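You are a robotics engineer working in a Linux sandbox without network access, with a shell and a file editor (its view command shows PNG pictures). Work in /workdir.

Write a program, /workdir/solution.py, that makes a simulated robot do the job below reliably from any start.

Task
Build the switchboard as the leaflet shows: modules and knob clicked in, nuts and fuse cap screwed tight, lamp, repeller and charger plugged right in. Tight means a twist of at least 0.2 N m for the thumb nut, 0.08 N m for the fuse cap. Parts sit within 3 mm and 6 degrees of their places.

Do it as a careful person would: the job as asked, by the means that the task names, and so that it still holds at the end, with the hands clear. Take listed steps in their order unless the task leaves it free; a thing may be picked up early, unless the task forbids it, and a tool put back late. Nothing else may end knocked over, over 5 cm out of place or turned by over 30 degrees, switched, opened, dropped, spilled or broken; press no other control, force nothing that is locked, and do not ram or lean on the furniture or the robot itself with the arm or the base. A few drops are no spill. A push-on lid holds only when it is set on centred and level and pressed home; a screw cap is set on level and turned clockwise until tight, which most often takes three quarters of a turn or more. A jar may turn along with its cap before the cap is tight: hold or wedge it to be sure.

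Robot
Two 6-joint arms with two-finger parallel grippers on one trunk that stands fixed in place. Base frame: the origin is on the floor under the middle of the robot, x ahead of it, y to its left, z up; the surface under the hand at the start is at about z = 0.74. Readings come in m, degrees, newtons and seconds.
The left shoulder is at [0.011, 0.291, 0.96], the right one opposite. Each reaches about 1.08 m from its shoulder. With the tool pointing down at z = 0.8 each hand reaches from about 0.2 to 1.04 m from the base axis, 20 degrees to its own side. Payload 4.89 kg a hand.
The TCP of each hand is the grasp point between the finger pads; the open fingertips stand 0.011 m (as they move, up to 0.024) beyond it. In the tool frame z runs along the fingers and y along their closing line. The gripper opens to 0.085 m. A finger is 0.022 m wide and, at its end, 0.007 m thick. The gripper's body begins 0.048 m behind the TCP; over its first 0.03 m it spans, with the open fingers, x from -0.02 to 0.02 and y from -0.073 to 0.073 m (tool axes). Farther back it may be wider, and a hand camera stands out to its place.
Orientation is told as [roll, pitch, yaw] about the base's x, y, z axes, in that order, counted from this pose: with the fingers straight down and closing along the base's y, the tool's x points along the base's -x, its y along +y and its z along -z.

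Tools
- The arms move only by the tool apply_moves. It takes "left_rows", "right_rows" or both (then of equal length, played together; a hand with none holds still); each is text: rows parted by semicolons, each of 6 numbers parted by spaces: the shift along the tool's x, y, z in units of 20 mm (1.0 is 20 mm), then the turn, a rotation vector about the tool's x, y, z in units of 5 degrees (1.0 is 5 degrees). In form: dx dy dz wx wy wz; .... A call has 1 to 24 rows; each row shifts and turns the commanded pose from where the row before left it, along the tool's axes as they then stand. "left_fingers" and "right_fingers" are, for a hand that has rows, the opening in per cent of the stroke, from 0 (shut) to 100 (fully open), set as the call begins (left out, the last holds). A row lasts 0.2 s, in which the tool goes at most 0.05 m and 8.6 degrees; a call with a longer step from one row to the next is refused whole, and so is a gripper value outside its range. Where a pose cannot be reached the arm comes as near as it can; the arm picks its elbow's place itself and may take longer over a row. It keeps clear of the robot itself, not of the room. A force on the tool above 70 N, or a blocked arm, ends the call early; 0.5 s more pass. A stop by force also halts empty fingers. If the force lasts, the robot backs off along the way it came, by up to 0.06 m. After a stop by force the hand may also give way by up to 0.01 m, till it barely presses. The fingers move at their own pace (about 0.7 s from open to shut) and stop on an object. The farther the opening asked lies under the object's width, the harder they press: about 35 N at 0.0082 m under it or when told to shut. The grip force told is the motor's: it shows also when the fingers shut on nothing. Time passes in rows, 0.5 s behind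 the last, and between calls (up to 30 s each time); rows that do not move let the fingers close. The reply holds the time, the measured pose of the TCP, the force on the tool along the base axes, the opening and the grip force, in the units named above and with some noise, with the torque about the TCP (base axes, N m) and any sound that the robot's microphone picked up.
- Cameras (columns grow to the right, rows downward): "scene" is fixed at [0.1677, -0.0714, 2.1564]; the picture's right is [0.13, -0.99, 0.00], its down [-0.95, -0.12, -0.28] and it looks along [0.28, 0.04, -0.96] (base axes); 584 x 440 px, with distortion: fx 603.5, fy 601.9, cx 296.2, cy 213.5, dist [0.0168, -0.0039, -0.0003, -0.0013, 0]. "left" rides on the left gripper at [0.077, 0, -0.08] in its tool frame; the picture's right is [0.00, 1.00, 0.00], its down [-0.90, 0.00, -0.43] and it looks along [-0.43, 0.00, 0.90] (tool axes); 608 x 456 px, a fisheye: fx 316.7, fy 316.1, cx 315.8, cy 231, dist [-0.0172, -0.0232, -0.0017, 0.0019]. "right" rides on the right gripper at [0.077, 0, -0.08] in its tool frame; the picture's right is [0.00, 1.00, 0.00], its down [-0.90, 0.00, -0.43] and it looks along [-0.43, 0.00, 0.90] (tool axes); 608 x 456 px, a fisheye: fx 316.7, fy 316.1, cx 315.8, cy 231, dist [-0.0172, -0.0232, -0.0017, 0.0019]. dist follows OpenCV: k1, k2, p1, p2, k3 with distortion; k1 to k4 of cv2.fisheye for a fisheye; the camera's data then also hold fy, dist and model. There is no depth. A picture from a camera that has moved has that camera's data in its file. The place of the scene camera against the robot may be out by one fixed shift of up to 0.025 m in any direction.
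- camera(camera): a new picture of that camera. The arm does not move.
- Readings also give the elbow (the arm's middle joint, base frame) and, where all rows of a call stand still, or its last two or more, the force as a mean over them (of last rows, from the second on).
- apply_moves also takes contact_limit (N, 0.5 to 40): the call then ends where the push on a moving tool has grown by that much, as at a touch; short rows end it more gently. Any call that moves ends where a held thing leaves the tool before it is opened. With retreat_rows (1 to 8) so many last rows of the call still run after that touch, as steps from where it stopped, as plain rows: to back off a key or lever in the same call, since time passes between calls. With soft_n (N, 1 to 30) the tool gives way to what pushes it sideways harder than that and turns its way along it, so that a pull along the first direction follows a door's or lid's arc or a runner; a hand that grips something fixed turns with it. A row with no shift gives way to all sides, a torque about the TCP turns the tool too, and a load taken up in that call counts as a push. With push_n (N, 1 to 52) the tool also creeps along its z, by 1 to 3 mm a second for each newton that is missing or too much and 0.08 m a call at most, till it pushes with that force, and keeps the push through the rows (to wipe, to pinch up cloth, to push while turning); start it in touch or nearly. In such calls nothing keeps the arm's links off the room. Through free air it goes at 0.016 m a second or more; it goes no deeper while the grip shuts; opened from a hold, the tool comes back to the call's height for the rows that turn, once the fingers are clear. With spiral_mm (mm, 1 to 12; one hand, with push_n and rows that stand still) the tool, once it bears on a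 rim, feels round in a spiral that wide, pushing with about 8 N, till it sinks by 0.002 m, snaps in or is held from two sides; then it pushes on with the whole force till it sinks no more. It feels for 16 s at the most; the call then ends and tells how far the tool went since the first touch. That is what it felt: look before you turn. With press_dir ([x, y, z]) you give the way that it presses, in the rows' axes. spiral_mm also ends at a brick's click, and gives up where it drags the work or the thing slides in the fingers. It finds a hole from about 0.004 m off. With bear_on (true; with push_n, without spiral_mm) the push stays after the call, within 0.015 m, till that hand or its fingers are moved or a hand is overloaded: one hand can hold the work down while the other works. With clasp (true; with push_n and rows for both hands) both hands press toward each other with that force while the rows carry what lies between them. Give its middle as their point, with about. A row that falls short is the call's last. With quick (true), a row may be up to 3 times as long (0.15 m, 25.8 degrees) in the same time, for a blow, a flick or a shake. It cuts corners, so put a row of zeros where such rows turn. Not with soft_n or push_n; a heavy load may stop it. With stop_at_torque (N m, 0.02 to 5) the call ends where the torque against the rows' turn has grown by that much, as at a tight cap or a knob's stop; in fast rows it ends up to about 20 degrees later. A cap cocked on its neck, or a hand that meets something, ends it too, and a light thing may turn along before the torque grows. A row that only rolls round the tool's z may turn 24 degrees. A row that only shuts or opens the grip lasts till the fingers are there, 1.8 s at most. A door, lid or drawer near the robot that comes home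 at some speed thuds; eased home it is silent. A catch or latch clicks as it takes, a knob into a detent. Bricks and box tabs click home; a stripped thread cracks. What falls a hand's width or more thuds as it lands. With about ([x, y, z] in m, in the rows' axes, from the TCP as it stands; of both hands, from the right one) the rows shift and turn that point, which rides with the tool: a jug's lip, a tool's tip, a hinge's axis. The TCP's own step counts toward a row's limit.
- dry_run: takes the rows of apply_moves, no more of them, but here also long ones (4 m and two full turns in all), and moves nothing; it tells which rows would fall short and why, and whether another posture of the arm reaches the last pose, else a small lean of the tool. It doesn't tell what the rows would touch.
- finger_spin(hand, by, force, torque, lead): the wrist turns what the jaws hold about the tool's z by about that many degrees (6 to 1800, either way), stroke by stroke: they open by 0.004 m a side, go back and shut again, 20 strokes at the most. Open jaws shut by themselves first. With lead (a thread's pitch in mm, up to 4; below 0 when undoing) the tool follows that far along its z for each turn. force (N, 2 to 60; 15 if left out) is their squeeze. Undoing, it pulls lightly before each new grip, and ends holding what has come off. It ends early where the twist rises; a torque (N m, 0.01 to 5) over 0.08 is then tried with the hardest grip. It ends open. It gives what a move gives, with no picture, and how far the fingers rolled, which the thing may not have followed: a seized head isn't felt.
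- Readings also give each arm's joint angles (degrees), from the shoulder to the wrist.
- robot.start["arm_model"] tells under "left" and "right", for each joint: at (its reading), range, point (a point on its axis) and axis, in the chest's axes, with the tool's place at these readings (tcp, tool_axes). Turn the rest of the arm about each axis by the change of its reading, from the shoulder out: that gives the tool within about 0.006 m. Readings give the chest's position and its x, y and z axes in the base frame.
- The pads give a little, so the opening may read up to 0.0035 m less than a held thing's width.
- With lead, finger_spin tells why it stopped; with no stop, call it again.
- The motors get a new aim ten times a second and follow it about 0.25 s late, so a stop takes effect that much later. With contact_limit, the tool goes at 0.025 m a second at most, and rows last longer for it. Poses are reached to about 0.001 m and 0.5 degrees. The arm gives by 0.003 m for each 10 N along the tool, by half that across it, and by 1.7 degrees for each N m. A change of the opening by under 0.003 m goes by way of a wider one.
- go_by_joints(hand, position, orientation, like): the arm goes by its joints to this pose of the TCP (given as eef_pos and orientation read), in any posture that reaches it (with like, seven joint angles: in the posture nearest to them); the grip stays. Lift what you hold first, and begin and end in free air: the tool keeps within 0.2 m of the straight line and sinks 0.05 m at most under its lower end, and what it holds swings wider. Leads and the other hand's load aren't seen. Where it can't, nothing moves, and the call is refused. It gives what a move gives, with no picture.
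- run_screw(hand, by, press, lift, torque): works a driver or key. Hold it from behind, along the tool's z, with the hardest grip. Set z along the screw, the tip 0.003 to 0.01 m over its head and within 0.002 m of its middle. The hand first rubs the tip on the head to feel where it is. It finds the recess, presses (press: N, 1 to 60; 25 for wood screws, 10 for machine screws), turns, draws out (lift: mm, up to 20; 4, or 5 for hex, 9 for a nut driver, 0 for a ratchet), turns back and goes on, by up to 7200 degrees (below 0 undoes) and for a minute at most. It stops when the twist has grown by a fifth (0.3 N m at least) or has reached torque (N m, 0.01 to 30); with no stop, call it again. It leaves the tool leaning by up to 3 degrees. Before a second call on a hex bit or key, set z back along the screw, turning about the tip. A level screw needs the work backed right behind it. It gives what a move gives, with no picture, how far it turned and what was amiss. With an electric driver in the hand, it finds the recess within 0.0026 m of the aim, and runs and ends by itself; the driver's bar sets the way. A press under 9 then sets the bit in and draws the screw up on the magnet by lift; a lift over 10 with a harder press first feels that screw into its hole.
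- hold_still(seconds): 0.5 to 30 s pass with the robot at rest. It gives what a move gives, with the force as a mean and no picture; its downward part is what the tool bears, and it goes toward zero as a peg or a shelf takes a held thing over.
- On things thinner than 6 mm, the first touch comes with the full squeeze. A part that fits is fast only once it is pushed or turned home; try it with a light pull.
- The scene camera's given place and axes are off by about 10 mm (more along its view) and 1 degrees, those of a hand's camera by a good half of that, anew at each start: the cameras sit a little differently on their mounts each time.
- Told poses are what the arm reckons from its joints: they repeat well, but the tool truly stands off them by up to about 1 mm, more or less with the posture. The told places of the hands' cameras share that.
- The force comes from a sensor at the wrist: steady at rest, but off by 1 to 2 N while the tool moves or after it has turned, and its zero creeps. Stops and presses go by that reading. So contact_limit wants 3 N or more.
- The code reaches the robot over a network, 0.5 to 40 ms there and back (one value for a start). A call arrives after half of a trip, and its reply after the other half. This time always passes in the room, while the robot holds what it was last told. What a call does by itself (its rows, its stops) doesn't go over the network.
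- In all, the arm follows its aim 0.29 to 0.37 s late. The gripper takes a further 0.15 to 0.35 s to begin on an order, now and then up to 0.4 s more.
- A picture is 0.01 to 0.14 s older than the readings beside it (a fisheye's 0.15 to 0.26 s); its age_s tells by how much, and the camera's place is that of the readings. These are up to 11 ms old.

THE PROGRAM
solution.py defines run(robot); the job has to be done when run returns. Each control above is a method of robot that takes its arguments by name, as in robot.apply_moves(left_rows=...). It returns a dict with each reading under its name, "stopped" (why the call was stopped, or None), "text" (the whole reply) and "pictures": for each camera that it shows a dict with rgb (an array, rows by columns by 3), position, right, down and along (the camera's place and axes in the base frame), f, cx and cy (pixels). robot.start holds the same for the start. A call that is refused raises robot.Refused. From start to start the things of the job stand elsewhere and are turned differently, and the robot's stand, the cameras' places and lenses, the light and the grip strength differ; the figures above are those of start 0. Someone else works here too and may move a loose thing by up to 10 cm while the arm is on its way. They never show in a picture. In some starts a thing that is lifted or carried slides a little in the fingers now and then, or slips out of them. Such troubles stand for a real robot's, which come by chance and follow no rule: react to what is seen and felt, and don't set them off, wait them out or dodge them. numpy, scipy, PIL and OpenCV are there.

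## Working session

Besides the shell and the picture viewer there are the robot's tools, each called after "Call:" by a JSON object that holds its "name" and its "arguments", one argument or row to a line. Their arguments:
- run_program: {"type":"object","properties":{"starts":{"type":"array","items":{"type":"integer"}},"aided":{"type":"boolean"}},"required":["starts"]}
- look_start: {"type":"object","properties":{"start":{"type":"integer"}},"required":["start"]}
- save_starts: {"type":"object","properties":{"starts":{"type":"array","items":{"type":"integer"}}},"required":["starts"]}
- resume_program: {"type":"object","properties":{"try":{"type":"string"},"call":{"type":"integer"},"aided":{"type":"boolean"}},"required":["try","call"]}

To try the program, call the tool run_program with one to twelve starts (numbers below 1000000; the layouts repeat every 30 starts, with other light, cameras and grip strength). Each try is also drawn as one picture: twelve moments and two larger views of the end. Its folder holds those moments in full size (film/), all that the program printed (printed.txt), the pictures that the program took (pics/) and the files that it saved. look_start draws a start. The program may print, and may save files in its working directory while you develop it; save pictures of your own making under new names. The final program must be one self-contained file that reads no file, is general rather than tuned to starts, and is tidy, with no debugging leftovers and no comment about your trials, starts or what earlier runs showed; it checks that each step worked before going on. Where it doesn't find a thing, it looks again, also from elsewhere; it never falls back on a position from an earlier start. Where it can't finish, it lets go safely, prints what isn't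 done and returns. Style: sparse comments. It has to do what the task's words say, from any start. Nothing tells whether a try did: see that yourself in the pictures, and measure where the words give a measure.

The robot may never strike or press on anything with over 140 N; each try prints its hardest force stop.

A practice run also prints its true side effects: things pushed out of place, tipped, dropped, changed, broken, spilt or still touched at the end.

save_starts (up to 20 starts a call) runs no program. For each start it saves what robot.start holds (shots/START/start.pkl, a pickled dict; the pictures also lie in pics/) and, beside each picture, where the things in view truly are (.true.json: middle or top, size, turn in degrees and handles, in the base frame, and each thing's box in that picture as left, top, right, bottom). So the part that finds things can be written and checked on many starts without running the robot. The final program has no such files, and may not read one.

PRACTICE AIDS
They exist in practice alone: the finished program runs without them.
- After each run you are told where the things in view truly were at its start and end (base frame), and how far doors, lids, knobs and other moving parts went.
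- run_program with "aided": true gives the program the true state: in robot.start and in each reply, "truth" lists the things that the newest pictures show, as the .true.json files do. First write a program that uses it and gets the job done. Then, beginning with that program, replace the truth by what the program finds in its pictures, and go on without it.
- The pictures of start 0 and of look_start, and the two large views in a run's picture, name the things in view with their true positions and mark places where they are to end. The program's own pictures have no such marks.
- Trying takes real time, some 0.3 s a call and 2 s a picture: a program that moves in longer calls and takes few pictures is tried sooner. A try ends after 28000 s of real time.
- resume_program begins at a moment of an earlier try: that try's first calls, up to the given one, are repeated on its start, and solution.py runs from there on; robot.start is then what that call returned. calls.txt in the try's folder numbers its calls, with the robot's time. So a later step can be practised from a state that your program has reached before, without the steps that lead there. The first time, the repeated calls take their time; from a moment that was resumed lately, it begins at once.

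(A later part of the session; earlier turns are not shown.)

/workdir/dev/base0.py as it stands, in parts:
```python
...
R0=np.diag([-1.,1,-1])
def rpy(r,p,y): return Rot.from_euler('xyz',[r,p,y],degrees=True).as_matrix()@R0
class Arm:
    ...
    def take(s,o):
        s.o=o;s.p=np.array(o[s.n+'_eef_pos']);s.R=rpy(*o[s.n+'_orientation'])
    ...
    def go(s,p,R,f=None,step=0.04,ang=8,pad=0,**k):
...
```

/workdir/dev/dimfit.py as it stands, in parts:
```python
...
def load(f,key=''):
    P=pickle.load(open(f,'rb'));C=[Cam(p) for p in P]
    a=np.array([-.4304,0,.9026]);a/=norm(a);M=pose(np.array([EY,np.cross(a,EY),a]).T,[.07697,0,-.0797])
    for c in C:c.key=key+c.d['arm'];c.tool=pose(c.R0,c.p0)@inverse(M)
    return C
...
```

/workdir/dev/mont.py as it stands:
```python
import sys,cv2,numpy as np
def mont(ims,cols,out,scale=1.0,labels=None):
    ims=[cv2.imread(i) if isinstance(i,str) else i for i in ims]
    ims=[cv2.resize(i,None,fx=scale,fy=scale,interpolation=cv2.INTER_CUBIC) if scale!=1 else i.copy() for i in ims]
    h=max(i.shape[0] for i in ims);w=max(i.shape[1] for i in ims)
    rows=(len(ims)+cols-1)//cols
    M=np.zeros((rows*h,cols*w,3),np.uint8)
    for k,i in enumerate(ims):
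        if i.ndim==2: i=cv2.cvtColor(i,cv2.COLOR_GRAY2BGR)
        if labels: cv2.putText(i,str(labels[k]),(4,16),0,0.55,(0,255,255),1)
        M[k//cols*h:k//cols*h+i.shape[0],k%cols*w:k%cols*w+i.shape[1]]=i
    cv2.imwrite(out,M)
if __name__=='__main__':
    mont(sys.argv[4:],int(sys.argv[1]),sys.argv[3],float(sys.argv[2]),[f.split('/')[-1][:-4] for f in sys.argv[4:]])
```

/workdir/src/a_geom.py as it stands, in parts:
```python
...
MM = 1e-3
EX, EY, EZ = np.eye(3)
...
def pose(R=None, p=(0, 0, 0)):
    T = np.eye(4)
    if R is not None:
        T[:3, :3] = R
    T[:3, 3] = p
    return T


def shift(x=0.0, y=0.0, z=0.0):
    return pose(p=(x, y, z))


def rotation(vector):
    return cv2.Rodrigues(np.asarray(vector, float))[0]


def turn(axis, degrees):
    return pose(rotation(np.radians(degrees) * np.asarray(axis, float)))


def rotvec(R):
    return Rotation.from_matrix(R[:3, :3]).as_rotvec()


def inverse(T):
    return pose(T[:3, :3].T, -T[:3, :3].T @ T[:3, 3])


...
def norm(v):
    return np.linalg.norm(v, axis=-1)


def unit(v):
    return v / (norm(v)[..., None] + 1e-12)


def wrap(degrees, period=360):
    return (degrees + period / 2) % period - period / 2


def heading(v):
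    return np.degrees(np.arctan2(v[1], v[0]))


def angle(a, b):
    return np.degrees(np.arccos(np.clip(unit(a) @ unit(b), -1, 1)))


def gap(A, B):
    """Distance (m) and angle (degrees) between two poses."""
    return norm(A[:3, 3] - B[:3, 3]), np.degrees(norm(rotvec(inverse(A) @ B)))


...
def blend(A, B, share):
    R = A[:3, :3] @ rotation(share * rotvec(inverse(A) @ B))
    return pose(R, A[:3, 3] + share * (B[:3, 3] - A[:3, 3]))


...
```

View /workdir/view/a.png

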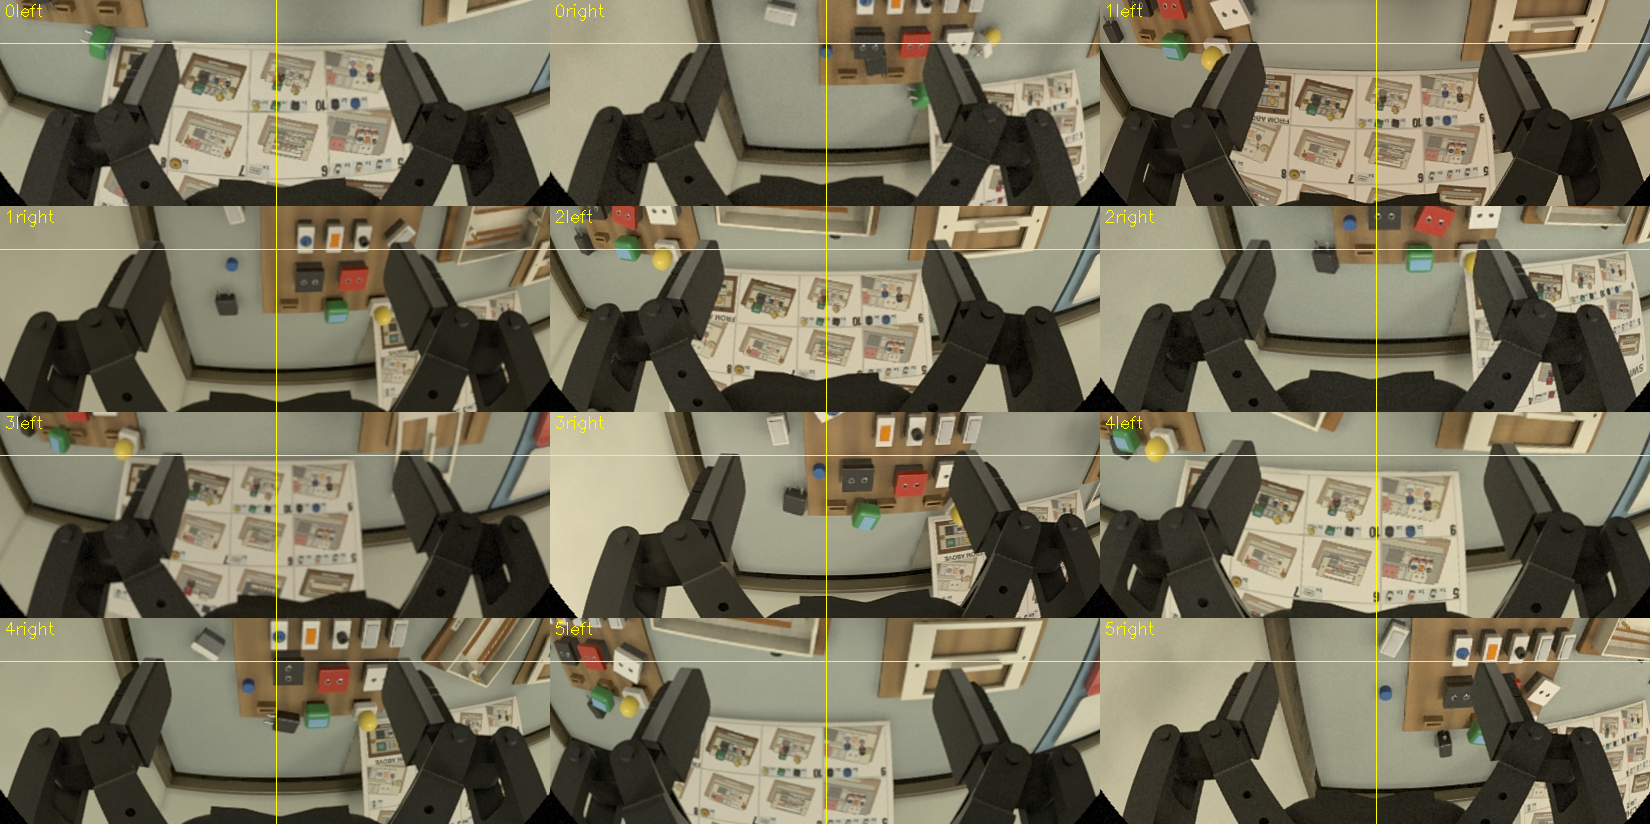

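```bash
cd /workdir
cat dev/base0.py > solution.py; cat >> solution.py <<'E'
def run(robot):
    A=Arm(robot,'right')
    def row(r,n=1,**k):
        o=robot.apply_moves(right_rows=';'.join([' '.join('%.5f'%v for v in np.array(r)/[20,20,20,5,5,5])]*n),**k);A.take(o);return o
    def extra(o): return [l for l in o['text'].split('\n') if not l.startswith(('left_','right_','chest','clock','right joints'))]
    def st(t,o): print(t,np.round(A.p*1e3,1),o['right_orientation'],o['right_force'],o['right_torque'],o['right_grip_width'],o['right_finger_force'],o['clock'],o['stopped'],extra(o))
    A.go([0.4,-0.3,0.85],rpy(0,0,0),f=0,pad=3)
    for ax in range(3):
        out=[];p0=A.p.copy()
        for s in [.2]*8+[-.2]*12+[.2]*4:
            r=np.zeros(6);r[ax]=s;row(r);out.append(round(float((R0@(A.p-p0))[ax]*1e3),1))
        print(ax,out,np.round((A.p-p0)*1e3,1))
    p0=A.p.copy();out=[]
    for i in range(6):
        row([0,0,-10,0,0,0]);row([.2,.2,10,0,0,0]);out.append([float(v) for v in np.round(R0@(A.p-p0)*1e3,1)])
    print(out)
    A.go([0.4,-0.3,0.78],rpy(0,0,0));st('above',A.o)
    st('touch',row([0,0,3,0,0,0],8,contact_limit=4))
    st('zero',row([0]*6,3));st('down2',row([0,0,2,0,0,0]));st('zero',row([0]*6,3));st('down2',row([0,0,2,0,0,0]));st('down2',row([0,0,2,0,0,0]));st('zero',row([0]*6,3))
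    st('up20',row([0,0,-20,0,0,0]));st('down',row([0,0,10,0,0,0]))
    st('push',row([0]*6,10,push_n=15));st('zero',row([0]*6,3));st('up20',row([0,0,-20,0,0,0]))
    A.cp,A.cR=A.p.copy(),A.R.copy()
    A.go([0.4,-0.3,0.86],rpy(0,0,0),f=70)
    A.go([0.603,-0.199,0.86],rpy(0,0,90));A.go([0.603,-0.199,0.793],rpy(0,0,90));st('at',A.o)
    for f in [54,50,46,42,30,0]: st('grip%d'%f,row([0]*6,1,right_fingers=f))
    st('lift',row([0,0,-30,0,0,0],2));o=robot.camera(camera='right');print([t for t in o['truth'] if t['name']=='switch module'][1])
    print(robot.dry_run(right_rows='0 0 0 0 0 40')['text'])
    st('set',row([0,0,5,0,0,0],14,contact_limit=4));st('open',row([0]*6,1,right_fingers=70));st('lift',row([0,0,-30,0,0,0],2))
E
```

```text
(no output)
```

Call:
{"name": "run_program", "arguments": {
  "starts": [0],
  "aided": true
}}

```text
start 0: the program ran to its end; ended at 106 s after 113 calls; force stops 1, the hardest at 70 N; side effects: none; picture: runs/006_start0/film.png
truly, at the start (base frame, m): surface box middle [0.463, 0.035, 0.777], turned 125.0 degrees; module grid middle [0.498, 0.312, 0.756], turned 24.0 degrees; cover plate middle [0.703, 0.383, 0.772], turned -80.0 degrees; cartridge fuse middle [0.574, -0.447, 0.752], turned -96.0 degrees; socket module middle [0.688, -0.17, 0.764], turned -90.0 degrees; switch module middle [0.603, -0.155, 0.766], turned -90.0 degrees; switch module middle [0.603, -0.199, 0.766], turned -90.0 degrees; socket module middle [0.688, -0.245, 0.764], turned -90.0 degrees; fuse module middle [0.603, -0.243, 0.77], turned -90.0 degrees; pilot module middle [0.603, -0.287, 0.765], turned -90.0 degrees; dimmer module middle [0.603, -0.331, 0.771], turned -90.0 degrees; switch module middle [0.637,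 -0.455, 0.758], turned -14.0 degrees; socket module middle [0.688, -0.32, 0.764], turned -90.0 degrees; thumb nut middle [0.523, -0.165, 0.755], turned -90.0 degrees; thumb nut middle [0.457, -0.199, 0.747], turned -157.0 degrees; fuse cap middle [0.511, -0.342, 0.76], turned 31.0 degrees
truly, at the end (base frame, m): surface box middle [0.463, 0.035, 0.777], turned 125.0 degrees; module grid middle [0.498, 0.312, 0.756], turned 24.0 degrees; cover plate middle [0.703, 0.383, 0.772], turned -80.0 degrees; cartridge fuse middle [0.574, -0.447, 0.752], turned -96.0 degrees; socket module middle [0.688, -0.17, 0.764], turned -90.0 degrees; switch module middle [0.603, -0.155, 0.766], turned -90.0 degrees; switch module middle [0.604, -0.199, 0.766], turned -90.0 degrees; socket module middle [0.688, -0.245, 0.764], turned -90.0 degrees; fuse module middle [0.603, -0.243, 0.77], turned -90.0 degrees; pilot module middle [0.603, -0.287, 0.765], turned -90.0 degrees; dimmer module middle [0.603, -0.331, 0.771], turned -90.0 degrees; switch module middle [0.637, -0.455, 0.758], turned -14.0 degrees; socket module middle [0.688, -0.32, 0.764], turned -90.0 degrees; thumb nut middle [0.523, -0.165, 0.755], turned -90.0 degrees; thumb nut middle [0.457, -0.199, 0.747], turned -157.0 degrees; fuse cap middle [0.511, -0.342, 0.76], turned 31.0 degrees
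 its limit at 70 N (the readings are from after the stop); the commanded pose is now the measured one']
zero [ 400.3 -298.5  763.9] [-0.2, -0.1, 0.0] [0.3, 0.3, -0.3] [-0.03, 0.03, -0.01] 0.0 28.1 86.7 None ['stops so far: 1, the hardest at 70 N']
up20 [ 398.9 -298.4  783.3] [-0.2, -0.1, 0.0] [0.6, -0.1, -0.4] [0.02, 0.08, -0.01] 0.0 28.6 87.7 None ['stops so far: 1, the hardest at 70 N']
at [ 603.7 -198.8  793.7] [-0.1, 0.2, 89.9] [1.6, 1.5, -0.9] [-0.27, 0.24, -0.07] 0.0597 0.0 92.8 None ['stops so far: 1, the hardest at 70 N']
grip54 [ 603.6 -198.8  793.7] [-0.1, 0.2, 89.9] [2.1, 1.8, -1.5] [-0.31, 0.33, -0.06] 0.0459 0.4 94.1 None ['stops so far: 1, the hardest at 70 N']
grip50 [ 603.6 -198.8  793.8] [-0.1, 0.2, 89.9] [2.2, 1.8, -1.6] [-0.31, 0.33, -0.07] 0.0459 11.9 95.3 None ['stops so far: 1, the hardest at 70 N']
grip46 [ 603.6 -198.8  793.8] [-0.1, 0.2, 89.8] [1.8, 1.7, -1.7] [-0.3, 0.28, -0.07] 0.0459 19.7 96.4 None ['stops so far: 1, the hardest at 70 N']
grip42 [ 603.6 -198.8  793.8] [-0.1, 0.2, 89.8] [2.3, 1.8, -2.0] [-0.31, 0.35, -0.07] 0.0459 34.6 97.8 None ['stops so far: 1, the hardest at 70 N']
grip30 [ 603.6 -198.8  793.8] [-0.1, 0.2, 89.8] [1.9, 1.8, -1.6] [-0.33, 0.3, -0.06] 0.0459 33.4 98.6 None ['stops so far: 1, the hardest at 70 N']
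grip0 [ 603.6 -198.8  793.8] [-0.1, 0.2, 89.8] [1.9, 1.9, -1.4] [-0.32, 0.3, -0.06] 0.0459 34.1 99.5 None ['stops so far: 1, the hardest at 70 N']
lift [ 603.7 -198.9  853.7] [-0.1, 0.2, 89.8] [1.5, 1.8, -2.8] [-0.33, 0.23, -0.07] 0.0459 33.9 100.5 None ['stops so far: 1, the hardest at 70 N']
{'name': 'switch module', 'centre': [0.604, -0.199, 0.826], 'size': [0.023, 0.046, 0.037], 'yaw': -90.0, 'tilt': 0, 'foot_top_z': [0.808, 0.845]}
every row is in reach
set [ 603.4 -198.6  793.8] [-0.1, 0.2, 89.9] [-0.2, 0.2, 1.0] [0.02, -0.05, 0.02] 0.0459 33.8 104.0 stopped in row 14 (right hand): the force on the tool changed by as much as was asked; the commanded pose now lies on the row's line, as far along as the tool got ['stops so far: 1, the hardest at 70 N', "stopped in row 14 (right hand): the force on the tool changed by as much as was asked; the commanded pose now lies on the row's line, as far along as the tool got"]
open [ 603.4 -198.6  793.8] [-0.1, 0.1, 89.8] [0.0, -0.3, 0.5] [0.04, 0.0, 0.0] 0.0599 0.1 105.4 None ['stops so far: 1, the hardest at 70 N']
lift [ 603.3 -198.7  853.4] [-0.2, 0.1, 89.8] [0.1, -0.4, -0.3] [0.05, 0.03, 0.01] 0.0599 0.0 106.5 None ['stops so far: 1, the hardest at 70 N']
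```

```bash
cd /workdir; head -17 runs/006_start0/printed.txt | cut -c1-420
```

```text
0 [0.0, 0.0, 0.0, 0.0, 1.1, 1.1, 1.1, 1.1, 1.1, 1.1, 1.1, 1.1, 0.0, 0.0, 0.0, 0.0, 0.0, -1.2, -1.1, -1.1, -1.1, -1.1, -1.1, -1.1] [1.1 0.1 0. ]
1 [0.9, 0.9, 0.9, 0.9, 0.9, 2.1, 2.0, 2.0, 2.0, 2.0, 2.0, 0.9, 0.9, 0.9, 0.9, 0.9, -0.3, -0.3, -0.3, -0.3, -0.3, -0.3, -0.3, -0.3] [-1.3 -0.3 -0.3]
2 [0.0, 0.6, 0.6, 0.6, 0.6, 0.6, 2.0, 2.1, 2.1, 2.1, 0.8, 0.8, 0.8, 0.8, 0.8, -0.2, -0.2, -0.2, -0.2, -0.2, -0.2, -0.2, -0.2, -0.2] [0.1 0.  0.2]
[[0.0, 1.2, -0.1], [0.2, 1.3, 0.0], [0.2, 1.0, 0.3], [0.3, 1.1, 0.3], [0.6, 2.0, -0.1], [0.7, 2.0, -0.2]]
above [ 398.7 -298.4  780.8] [-0.2, -0.1, 0.0] [-0.9, -0.2, 0.4] [0.04, -0.11, 0.01] 0.0 28.4 74.2 None []
touch [ 399.  -298.4  763.8] [-0.2, -0.1, 0.0] [0.4, -0.1, 0.7] [0.06, 0.0, -0.01] 0.0 28.5 76.3 stopped in row 8 (right hand): the force on the tool changed by as much as was asked; the commanded pose now lies on the row's line, as far along as the tool got ["stopped in row 8 (right hand): the force on the tool changed by as much as was asked; the commanded pose now lies on the row's line, as far along as the tool g
zero [ 398.9 -298.4  763.8] [-0.2, -0.1, 0.0] [0.2, 0.2, 0.3] [-0.04, 0.04, 0.0] 0.0 28.0 77.6 None []
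down2 [ 399.  -298.4  763.7] [-0.2, -0.1, 0.0] [-1.1, -0.3, 6.1] [0.01, 0.09, 0.0] 0.0 28.0 78.4 None []
zero [ 399.  -298.4  763.7] [-0.2, -0.1, 0.0] [-0.9, -0.2, 5.8] [0.01, 0.11, 0.01] 0.0 28.0 79.7 None []
down2 [ 399.  -298.4  763.7] [-0.2, -0.1, 0.0] [-2.5, -0.1, 12.0] [-0.02, 0.12, 0.02] 0.0 27.7 80.5 None []
down2 [ 399.  -298.4  763.7] [-0.2, -0.1, 0.0] [-3.9, -0.5, 18.3] [0.0, 0.17, -0.01] 0.0 27.7 81.3 None []
zero [ 399.  -298.4  763.7] [-0.2, -0.1, 0.0] [-3.8, -0.2, 18.2] [-0.02, 0.18, 0.02] 0.0 27.9 82.6 None []
up20 [ 399.  -298.5  777.7] [-0.2, -0.1, 0.0] [0.2, -0.2, -1.2] [0.01, 0.05, 0.0] 0.0 28.7 83.4 None []
down [ 398.7 -298.6  768. ] [-0.2, -0.1, 0.0] [0.5, 0.3, 0.3] [-0.04, 0.08, 0.01] 0.0 28.6 84.3 None []
push [ 399.  -298.7  763.8] [-0.2, 0.0, 0.0] [-1.7, -0.1, 5.7] [0.02, 0.07, 0.01] 0.0 27.4 85.5 stopped in row 4 (right hand): the force on the tool passed its limit at 70 N (the readings are from after the stop); the commanded pose is now the measured one ['stops so far: 1, the hardest at 70 N', 'stopped in row 4 (right hand): the force on the tool passed its limit at 70 N (the readings are from after the stop); the
zero [ 400.3 -298.5  763.9] [-0.2, -0.1, 0.0] [0.3, 0.3, -0.3] [-0.03, 0.03, -0.01] 0.0 28.1 86.7 None ['stops so far: 1, the hardest at 70 N']
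up20 [ 398.9 -298.4  783.3] [-0.2, -0.1, 0.0] [0.6, -0.1, -0.4] [0.02, 0.08, -0.01] 0.0 28.6 87.7 None ['stops so far: 1, the hardest at 70 N']
```

```bash
cd /workdir
cat > src/d_arm.py <<'E'


# ---------------------------------------------------------------- arms

DOWN = pose(np.diag([-1.0, 1.0, -1.0]))
LENS_AXIS = unit(np.array([-0.4304, 0, 0.9026]))
MOUNT = pose(np.array([EY, np.cross(LENS_AXIS, EY), LENS_AXIS]).T, (0.07697, 0, -0.0797))
STROKE = 85.3


def tool_at(point, yaw=0.0, lean=0.0):
    """A tool pose; lean tips the fingers toward the way that yaw faces."""
    return shift(*point) @ turn(EZ, yaw) @ turn(EY, -lean) @ DOWN


def camera_at(point, yaw, dip):
    """The tool pose that puts the camera at point, looking dip degrees below the horizon."""
    return tool_at(point, yaw, 64.5 - dip) @ shift(*-MOUNT[:3, 3])


def camera_on(target, distance, yaw, dip):
    return camera_at(target, yaw, dip) @ shift(*-distance * LENS_AXIS)


def split_lean(T):
    """The rotation vector that leans a downward tool to T, and the yaw that remains."""
    axis = np.cross(-EZ, T[:3, 2])
    lean = unit(axis) * np.radians(angle(-EZ, T[:3, 2]))
    return lean, heading(rotation(-lean) @ -T[:3, 0])


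class Arm:
    def __init__(self, robot, name):
        self.robot, self.name = robot, name
        model = robot.start['arm_model'][name]
        points = np.array(model['point']) + robot.start['chest position']
        side = np.array(model['axis'][1])
        flat = points - np.outer((points - points[0]) @ side, side)
        self.base = points[0]
        self.offsets = (points[[3, 4, 6]] - points[0]) @ side
        self.upper, self.fore = norm(flat[3] - flat[1]), norm(flat[4] - flat[3])
        self.wrist = abs((points[6] - points[5]) @ model['axis'][5])
        self.hand = abs((np.array(model['tcp']) - model['point'][5]) @ model['axis'][6])
        self.mount = MOUNT.copy()
        self.bias = np.zeros(3), np.eye(3)
        self.heard = ''
        self.read(robot.start)
        self.note_bias(robot.start['pictures'][name])
        self.aim = self.tool.copy()

    def read(self, reply):
        self.reply = reply
        angles = reply[self.name + '_orientation']
        self.told = pose(Rotation.from_euler('xyz', angles, degrees=True).as_matrix(),
                         reply[self.name + '_eef_pos']) @ DOWN
        self.tool = pose(self.bias[1] @ self.told[:3, :3], self.told[:3, 3] + self.bias[0])
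        self.width = reply[self.name + '_grip_width'] / MM
        self.force = np.array(reply[self.name + '_force'])
        return reply

    def note_bias(self, picture):
        """Refers the pose readings to the pose that comes with the pictures."""
        u, _, v = np.linalg.svd(np.array([picture['right'], picture['down'], picture['along']]).T)
        self.tool = pose(u @ v, picture['position']) @ inverse(MOUNT)
        self.bias = self.tool[:3, 3] - self.told[:3, 3], self.tool[:3, :3] @ self.told[:3, :3].T

    def look(self):
        picture = self.robot.camera(camera=self.name)['pictures'][self.name]
        self.note_bias(picture)
        return View(picture, self)

    def posture(self, T):
        """The wrist's roll and balls (x, y, z, radius) round the arm's links, or None if out of reach."""
        z = T[:3, 2]
        wrist = T[:3, 3] - self.hand * z
        span = wrist - self.base
        if norm(span[:2]) < 0.25:
            return None
        a = np.arctan2(span[1], span[0]) - np.arcsin(self.offsets[2] / norm(span[:2]))
        ahead, side = np.array([np.cos(a), np.sin(a), 0]), np.array([-np.sin(a), np.cos(a), 0])
        axis = unit(np.cross(z, side))
        end = wrist - self.wrist * axis - self.offsets[2] * side
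        reach = norm(end - self.base)
        if not 0.22 < reach < self.upper + self.fore - 0.006 or abs(z @ side) > 0.9:
            return None
        rise = np.arcsin((end - self.base)[2] / reach) + np.arccos(
            (self.upper ** 2 + reach ** 2 - self.fore ** 2) / (2 * self.upper * reach))
        elbow = self.base + self.upper * (np.cos(rise) * ahead + np.sin(rise) * EZ)
        outward = -np.sign(self.offsets[2]) * side
        balls = [(*wrist - 0.02 * z, 0.056), (*wrist - (self.wrist + 0.02) * axis, 0.056),
                 (*end + 0.012 * outward, 0.056), ((*(elbow + end) / 2, 0.045)), (*elbow, 0.062)]
        return np.degrees(np.arctan2(np.cross(axis, T[:3, 0]) @ z, -axis @ T[:3, 0])), np.array(balls)

    def send(self, path, opening=None, **options):
        """Plays a list of poses, one a row. Tells whether it got through without a stop."""
        if opening is not None:
            options[self.name + '_fingers'] = float(np.clip(100 * opening / STROKE, 0, 100))
        for first in range(0, len(path), 24):
            poses = [self.aim] + path[first:first + 24]
            steps = [inverse(a) @ b for a, b in zip(poses, poses[1:])]
            rows = [np.r_[s[:3, 3] / 0.02, np.degrees(rotvec(s)) / 5] for s in steps]
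            options[self.name + '_rows'] = ';'.join(' '.join(f'{v:.6f}' for v in row) for row in rows)
            stopped = self.read(self.robot.apply_moves(**options))['stopped']
            self.aim = poses[-1]
            if stopped and "row's line" in stopped:
                line = poses[-1][:3, 3] - poses[0][:3, 3]
                share = (self.tool - poses[0])[:3, 3] @ line / max(line @ line, 1e-9)
                self.aim = blend(poses[0], poses[-1], np.clip(share, 0, 1))
                if gap(self.aim, self.tool)[0] > 2 * MM or gap(self.aim, self.tool)[1] > 1:
                    self.aim = self.tool.copy()
            elif stopped or 'the measured one' in self.reply['text']:
                self.aim = self.tool.copy()
            if stopped:
                return False
        return True

    @staticmethod
    def line(start, goal, step=0.04):
        distance, degrees = gap(start, goal)
        count = int(max(distance / step, degrees / 8)) + 1
        return [blend(start, goal, (i + 1) / count) for i in range(count)]

    def sweep(self, start, goal, step=0.04):
        """Like line, but the wrist turns the way that its range allows."""
        (lean_a, yaw_a), (lean_b, yaw_b) = split_lean(start), split_lean(goal)
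        change = wrap(yaw_b - yaw_a)
        ends = self.posture(start), self.posture(goal)
        if ends[0] and ends[1]:
            change += 360 * round((ends[1][0] - ends[0][0] - change) / 360)
        degrees = abs(change) + np.degrees(norm(lean_b - lean_a))
        count = int(max(gap(start, goal)[0] / step, degrees / 8.4)) + 1
        return [pose(rotation(lean_a + s * (lean_b - lean_a)), start[:3, 3] + s * (goal - start)[:3, 3])
                @ turn(EZ, yaw_a + s * change) @ DOWN for s in np.arange(1, count + 1) / count]
E
cat > dev/collect.py <<'E'

import pickle
PICS=[]
class View:
    def __init__(s,p,arm):
        p=dict(p);p['arm']=arm.name;p['width']=arm.width;PICS.append(p)
def run(robot):
    L,R=Arm(robot,'left'),Arm(robot,'right')
    tr={t['name']:np.array(t['centre']) for t in robot.start['truth']}
    def v(A,T,tag):
        po=A.posture(T)
        if po is None: return
        A.send(A.sweep(A.aim,T)+[T],STROKE)
        g=gap(A.tool,T)
        if g[0]>.003 or A.reply['stopped']:print(tag,g,A.reply['stopped']);A.aim=A.tool.copy()
        A.look();PICS[-1]['tag']=tag;PICS[-1]['roll']=(po[0],A.reply[A.name+'_joint angles'][6])
    for x,y in [(.62,0),(.62,.32),(.4,.32),(.4,0)]:v(L,camera_at((x,y,1.09),0,78),'lsurvey')
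    b=tr['surface box']
    a=heading(b-L.base)
    for yaw,dip in [(a-90,60),(a,45),(a+90,60)]:v(L,camera_on(b,.23,yaw,dip),'lbox')
    for n in['module grid','cover plate']:
        for yaw,dip in [(50,62),(-40,62)]:v(L,camera_on(tr[n],.21,yaw,dip),n)
    L.send(L.sweep(L.aim,tool_at((.45,.42,1.05))))
    for x,y in [(.36,-.41),(.55,-.41),(.72,-.41),(.72,-.2),(.55,-.2),(.36,-.2)]:v(R,camera_at((x,y,1.03),0,76),'rsurvey')
    a=heading(b-R.base)
    for yaw,dip in [(a-90,60),(a,45),(a+90,60)]:v(R,camera_on(b,.23,yaw,dip),'rbox')
    o=tr['fuse module']-[.603,-.243,.77]
    for p,yaw in [((.77,-.17,.77),70),((.77,-.17,.77),-20),((.78,-.33,.77),-50),((.78,-.33,.77),40)]:v(R,camera_on(o+p,.19,yaw,60),'plugs')
    f=tr['cartridge fuse'].copy();f[1]=max(f[1],o[1]-.42)
    for yaw in(0,-80):v(R,camera_on(f,.18,yaw,58),'fuse')
    R.send(R.sweep(R.aim,tool_at((.42,-.36,1.05))))
    p=robot.camera(camera='scene')['pictures']['scene'];p['tag']='scene';p['arm']='scene'
    pickle.dump(dict(pics=PICS,scene=p,truth=robot.start['truth']),open('survey.pkl','wb'))
E
cat src/a_geom.py src/d_arm.py dev/collect.py > solution.py
```

```text
(no output)
```

Call:
{"name": "run_program", "arguments": {
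  "starts": [0,1,2,3],
  "aided": true
}}

```text
start 0: the program ran to its end; ended at 75 s after 55 calls; force stops 0; side effects: none; picture: runs/007_start0/film.png
truly, at the start (base frame, m): surface box middle [0.463, 0.035, 0.777], turned 125.0 degrees; module grid middle [0.498, 0.312, 0.756], turned 24.0 degrees; cover plate middle [0.703, 0.383, 0.772], turned -80.0 degrees; cartridge fuse middle [0.574, -0.447, 0.752], turned -96.0 degrees; socket module middle [0.688, -0.17, 0.764], turned -90.0 degrees; switch module middle [0.603, -0.155, 0.766], turned -90.0 degrees; switch module middle [0.603, -0.199, 0.766], turned -90.0 degrees; socket module middle [0.688, -0.245, 0.764], turned -90.0 degrees; fuse module middle [0.603, -0.243, 0.77], turned -90.0 degrees; pilot module middle [0.603, -0.287, 0.765], turned -90.0 degrees; dimmer module middle [0.603, -0.331, 0.771], turned -90.0 degrees; switch module middle [0.637, -0.455, 0.758], turned -14.0 degrees; socket module middle [0.688, -0.32, 0.764], turned -90.0 degrees; thumb nut middle [0.523, -0.165, 0.755], turned -90.0 degrees; thumb nut middle [0.457, -0.199, 0.747], turned -157.0 degrees; fuse cap middle [0.511, -0.342, 0.76], turned 31.0 degrees
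truly, at the end (base frame, m): surface box middle [0.463, 0.035, 0.777], turned 125.0 degrees; module grid middle [0.498, 0.312, 0.756], turned 24.0 degrees; cover plate middle [0.703, 0.383, 0.772], turned -80.0 degrees; cartridge fuse middle [0.574, -0.447, 0.752], turned -96.0 degrees; socket module middle [0.688, -0.17, 0.764], turned -90.0 degrees; switch module middle [0.603, -0.155, 0.766], turned -90.0 degrees; switch module middle [0.603, -0.199, 0.766], turned -90.0 degrees; socket module middle [0.688, -0.245, 0.764], turned -90.0 degrees; fuse module middle [0.603, -0.243, 0.77], turned -90.0 degrees; pilot module middle [0.603, -0.287, 0.765], turned -90.0 degrees; dimmer module middle [0.603, -0.331, 0.771], turned -90.0 degrees; switch module middle [0.637, -0.455, 0.758], turned -14.0 degrees; socket module middle [0.688, -0.32, 0.764], turned -90.0 degrees; thumb nut middle [0.523, -0.165, 0.755], turned -90.0 degrees; thumb nut middle [0.457, -0.199, 0.747], turned -157.0 degrees; fuse cap middle [0.511, -0.342, 0.76], turned 31.0 degrees

start 1: the program ran to its end; ended at 76 s after 55 calls; force stops 0; side effects: none; picture: runs/007_start1/film.png
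truly, at the start (base frame, m): surface box middle [0.589, -0.057, 0.777], turned 94.0 degrees; module grid middle [0.484, 0.279, 0.755], turned 14.0 degrees; cover plate middle [0.725, 0.235, 0.772], turned -90.0 degrees; cartridge fuse middle [0.49, -0.497, 0.76], turned -89.0 degrees; socket module middle [0.695, -0.237, 0.764], turned 107.0 degrees; switch module middle [0.531, -0.209, 0.751], turned -88.0 degrees; switch module middle [0.605, -0.277, 0.766], turned -130.0 degrees; socket module middle [0.688, -0.345, 0.764], turned -90.0 degrees; fuse module middle [0.603, -0.343, 0.77], turned -90.0 degrees; pilot module middle [0.603, -0.387, 0.765], turned -90.0 degrees; dimmer module middle [0.603, -0.431, 0.771], turned -90.0 degrees; switch module middle [0.556, -0.537, 0.758], turned -76.0 degrees; socket module middle [0.688, -0.42, 0.764], turned -90.0 degrees; thumb nut middle [0.494, -0.276, 0.755], turned 85.0 degrees; thumb nut middle [0.381, -0.268, 0.747], turned 25.0 degrees; fuse cap middle [0.519, -0.384, 0.76], turned 89.0 degrees
truly, at the end (base frame, m): surface box middle [0.589, -0.057, 0.777], turned 94.0 degrees; module grid middle [0.484, 0.279, 0.755], turned 14.0 degrees; cover plate middle [0.725, 0.235, 0.772], turned -90.0 degrees; cartridge fuse middle [0.49, -0.497, 0.76], turned -89.0 degrees; socket module middle [0.695, -0.237, 0.764], turned 107.0 degrees; switch module middle [0.531, -0.209, 0.751], turned -88.0 degrees; switch module middle [0.605, -0.277, 0.766], turned -130.0 degrees; socket module middle [0.688, -0.345, 0.764], turned -90.0 degrees; fuse module middle [0.603, -0.343, 0.77], turned -90.0 degrees; pilot module middle [0.603, -0.387, 0.765], turned -90.0 degrees; dimmer module middle [0.603, -0.431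, 0.771], turned -90.0 degrees; switch module middle [0.556, -0.537, 0.758], turned -76.0 degrees; socket module middle [0.688, -0.42, 0.764], turned -90.0 degrees; thumb nut middle [0.494, -0.276, 0.755], turned 85.0 degrees; thumb nut middle [0.381, -0.268, 0.747], turned 25.0 degrees; fuse cap middle [0.519, -0.384, 0.76], turned 89.0 degrees

start 2: the program ran to its end; ended at 77 s after 55 calls; force stops 0; side effects: none; picture: runs/007_start2/film.png
truly, at the start (base frame, m): surface box middle [0.644, 0.04, 0.777], turned -95.0 degrees; module grid middle [0.496, 0.333, 0.755], turned -178.0 degrees; cover plate middle [0.721, 0.348, 0.772], turned -89.0 degrees; cartridge fuse middle [0.474, -0.409, 0.752], turned -96.0 degrees; socket module middle [0.688, -0.17, 0.764], turned -90.0 degrees; switch module middle [0.603, -0.155, 0.766], turned -90.0 degrees; switch module middle [0.516, -0.207, 0.766], turned 138.0 degrees; socket module middle [0.697, -0.247, 0.764], turned -109.0 degrees; fuse module middle [0.603, -0.243, 0.77], turned -90.0 degrees; pilot module middle [0.603, -0.287, 0.765], turned -90.0 degrees; dimmer module middle [0.543, -0.334, 0.771], turned -180.0 degrees; switch module middle [0.653, -0.428, 0.758], turned -26.0 degrees; socket module middle [0.688, -0.32, 0.764], turned -90.0 degrees; thumb nut middle [0.449, -0.127, 0.747], turned -26.0 degrees; thumb nut middle [0.435, -0.182, 0.747], turned 112.0 degrees; fuse cap middle [0.354, -0.192, 0.752], turned -115.0 degrees
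truly, at the end (base frame, m): surface box middle [0.644, 0.04, 0.777], turned -95.0 degrees; module grid middle [0.496, 0.333, 0.755], turned -178.0 degrees; cover plate middle [0.721, 0.348, 0.772], turned -89.0 degrees; cartridge fuse middle [0.474, -0.409, 0.752], turned -96.0 degrees; socket module middle [0.688, -0.17, 0.764], turned -90.0 degrees; switch module middle [0.603, -0.155, 0.766], turned -90.0 degrees; switch module middle [0.516, -0.207, 0.766], turned 138.0 degrees; socket module middle [0.697, -0.247, 0.764], turned -109.0 degrees; fuse module middle [0.603, -0.243, 0.77], turned -90.0 degrees; pilot module middle [0.603, -0.287, 0.765], turned -90.0 degrees; dimmer module middle [0.543, -0.334, 0.771], turned -180.0 degrees; switch module middle [0.653, -0.428, 0.758], turned -26.0 degrees; socket module middle [0.688, -0.32, 0.764], turned -90.0 degrees; thumb nut middle [0.449, -0.127, 0.747], turned -26.0 degrees; thumb nut middle [0.435, -0.182, 0.747], turned 112.0 degrees; fuse cap middle [0.354, -0.192, 0.752], turned -115.0 degrees

start 3: the program ran to its end; ended at 78 s after 55 calls; force stops 0; side effects: none; picture: runs/007_start3/film.png
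truly, at the start (base frame, m): surface box middle [0.458, -0.094, 0.777], turned -8.0 degrees; module grid middle [0.479, 0.22, 0.755], turned 8.0 degrees; cover plate middle [0.803, 0.286, 0.759], turned -172.0 degrees; cartridge fuse middle [0.535, -0.534, 0.752], turned 173.0 degrees; socket module middle [0.688, -0.27, 0.764], turned -90.0 degrees; switch module middle [0.603, -0.255, 0.766], turned -90.0 degrees; switch module middle [0.603, -0.299, 0.766], turned -90.0 degrees; socket module middle [0.703, -0.336, 0.764], turned 89.0 degrees; fuse module middle [0.603, -0.343, 0.77], turned -90.0 degrees; pilot module middle [0.603, -0.387, 0.765], turned -90.0 degrees; dimmer module middle [0.565, -0.458, 0.771], turned -149.0 degrees; switch module middle [0.604, -0.533, 0.758], turned -83.0 degrees; socket module middle [0.688, -0.42, 0.764], turned -90.0 degrees; thumb nut middle [0.431, -0.253, 0.747], turned 62.0 degrees; thumb nut middle [0.519, -0.344, 0.755], turned -19.0 degrees; fuse cap middle [0.486, -0.459, 0.76], turned -3.0 degrees
truly, at the end (base frame, m): surface box middle [0.458, -0.094, 0.777], turned -8.0 degrees; module grid middle [0.479, 0.22, 0.755], turned 8.0 degrees; cover plate middle [0.803, 0.286, 0.759], turned -172.0 degrees; cartridge fuse middle [0.535, -0.534, 0.752], turned 173.0 degrees; socket module middle [0.688, -0.27, 0.764], turned -90.0 degrees; switch module middle [0.603, -0.255, 0.766], turned -90.0 degrees; switch module middle [0.603, -0.299, 0.766], turned -90.0 degrees; socket module middle [0.703, -0.336, 0.764], turned 89.0 degrees; fuse module middle [0.603, -0.343, 0.77], turned -90.0 degrees; pilot module middle [0.603, -0.387, 0.765], turned -90.0 degrees; dimmer module middle [0.565, -0.458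, 0.771], turned -149.0 degrees; switch module middle [0.604, -0.533, 0.758], turned -83.0 degrees; socket module middle [0.688, -0.42, 0.764], turned -90.0 degrees; thumb nut middle [0.431, -0.253, 0.747], turned 62.0 degrees; thumb nut middle [0.519, -0.344, 0.755], turned -19.0 degrees; fuse cap middle [0.486, -0.459, 0.76], turned -3.0 degrees
```

```bash
cd /workdir; ls -la --time-style=full-iso runs/*/survey.pkl;  python3 - <<'E'
import sys,glob;sys.path.insert(0,'dev')
from vis0 import *
P=pickle.load(open(glob.glob('runs/*_start1/survey.pkl')[0],'rb'))['pics']
print([np.round(p['roll']) for p in P])
ix=[0,1,2,3,11,12,13,14,15,16,21,25]
mont([P[i]['rgb'][::-1,::-1,::-1] for i in ix],4,'view/a.png',.7,ix)
E
```

```text
-rw-r--r-- 1 agent agent 22412720 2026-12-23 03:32:45.963453013 +0000 runs/007_start0/survey.pkl
-rw-r--r-- 1 agent agent 22412720 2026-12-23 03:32:40.355452808 +0000 runs/007_start1/survey.pkl
-rw-r--r-- 1 agent agent 22412720 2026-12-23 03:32:47.895453084 +0000 runs/007_start2/survey.pkl
-rw-r--r-- 1 agent agent 22412720 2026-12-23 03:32:46.135453019 +0000 runs/007_start3/survey.pkl
[array([22., 22.]), array([-3., -3.]), array([-4., -4.]), array([30., 30.]), array([-105., -105.]), array([-13., -13.]), array([83., 83.]), array([54., 54.]), array([-42., -42.]), array([56., 56.]), array([-37., -37.]), array([ 17., -17.]), array([ 12., -12.]), array([ 9., -9.]), array([-6.,  6.]), array([-8.,  8.]), array([-11.,  11.]), array([-83.,  83.]), array([ 15., -14.]), array([ 107., -106.]), array([ 71., -71.]), array([-22.,  22.]), array([-40.,  40.]), array([ 53., -54.]), array([ 30., -30.]), array([-56.,  56.])]
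```

View /workdir/view/a.png

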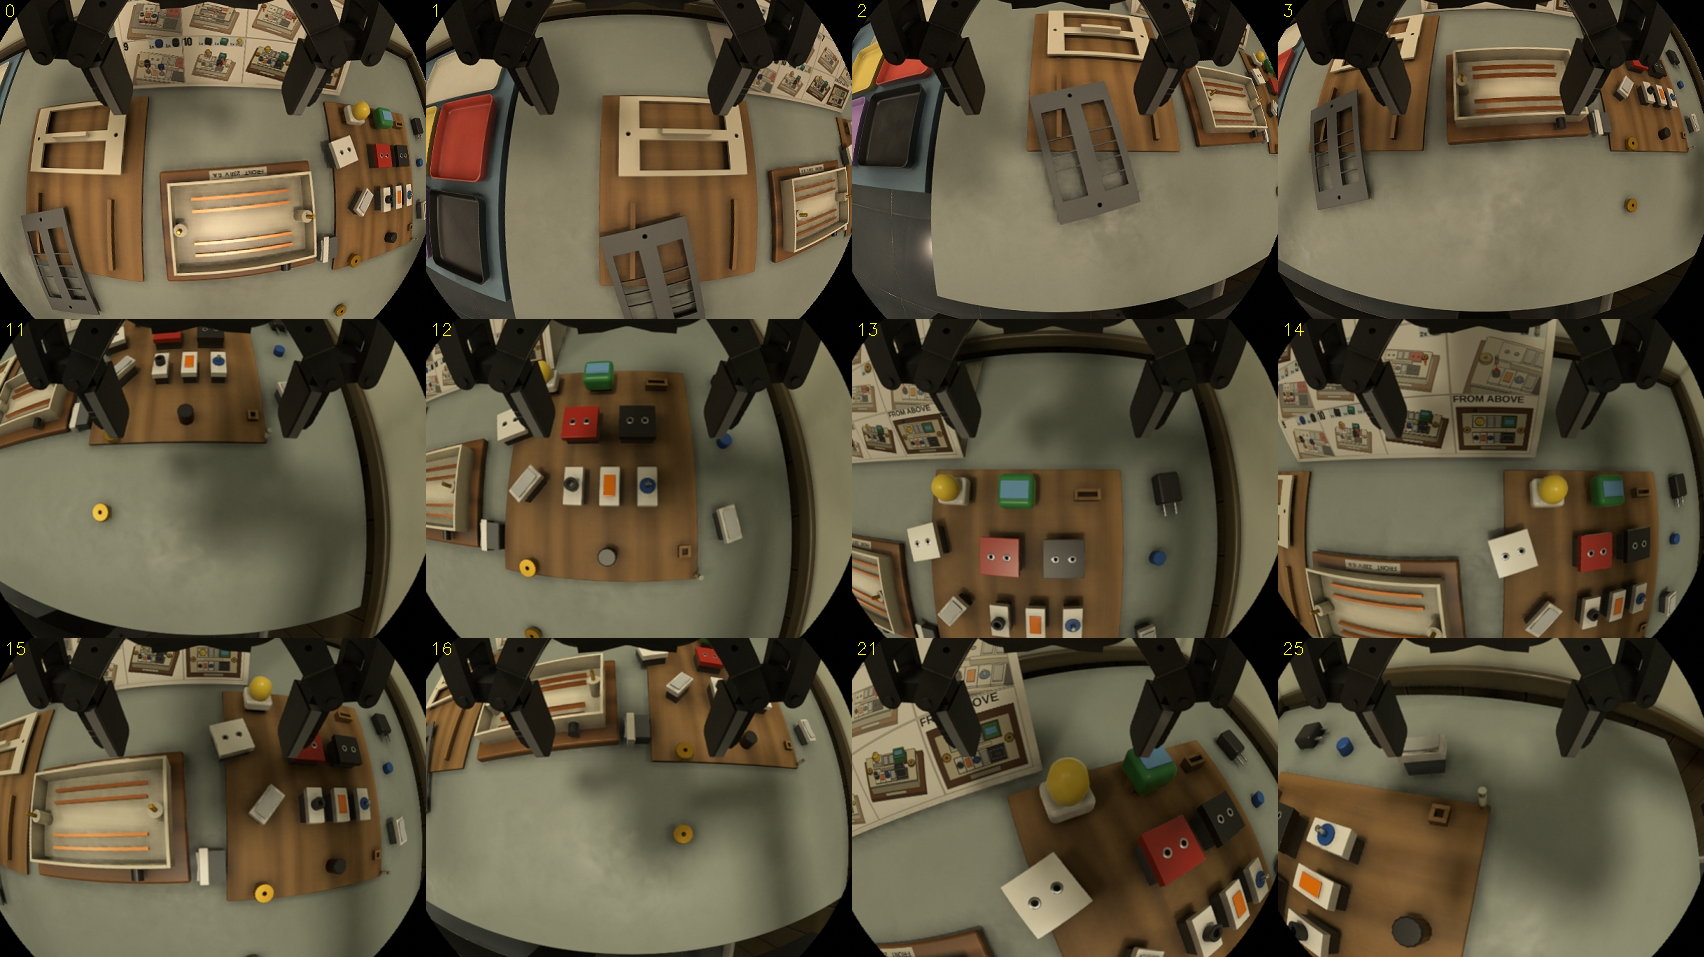

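```bash
cd /workdir; df -h . | tail -1
```

```text
/dev/vda        252G  1.8G   80G   3% /
```

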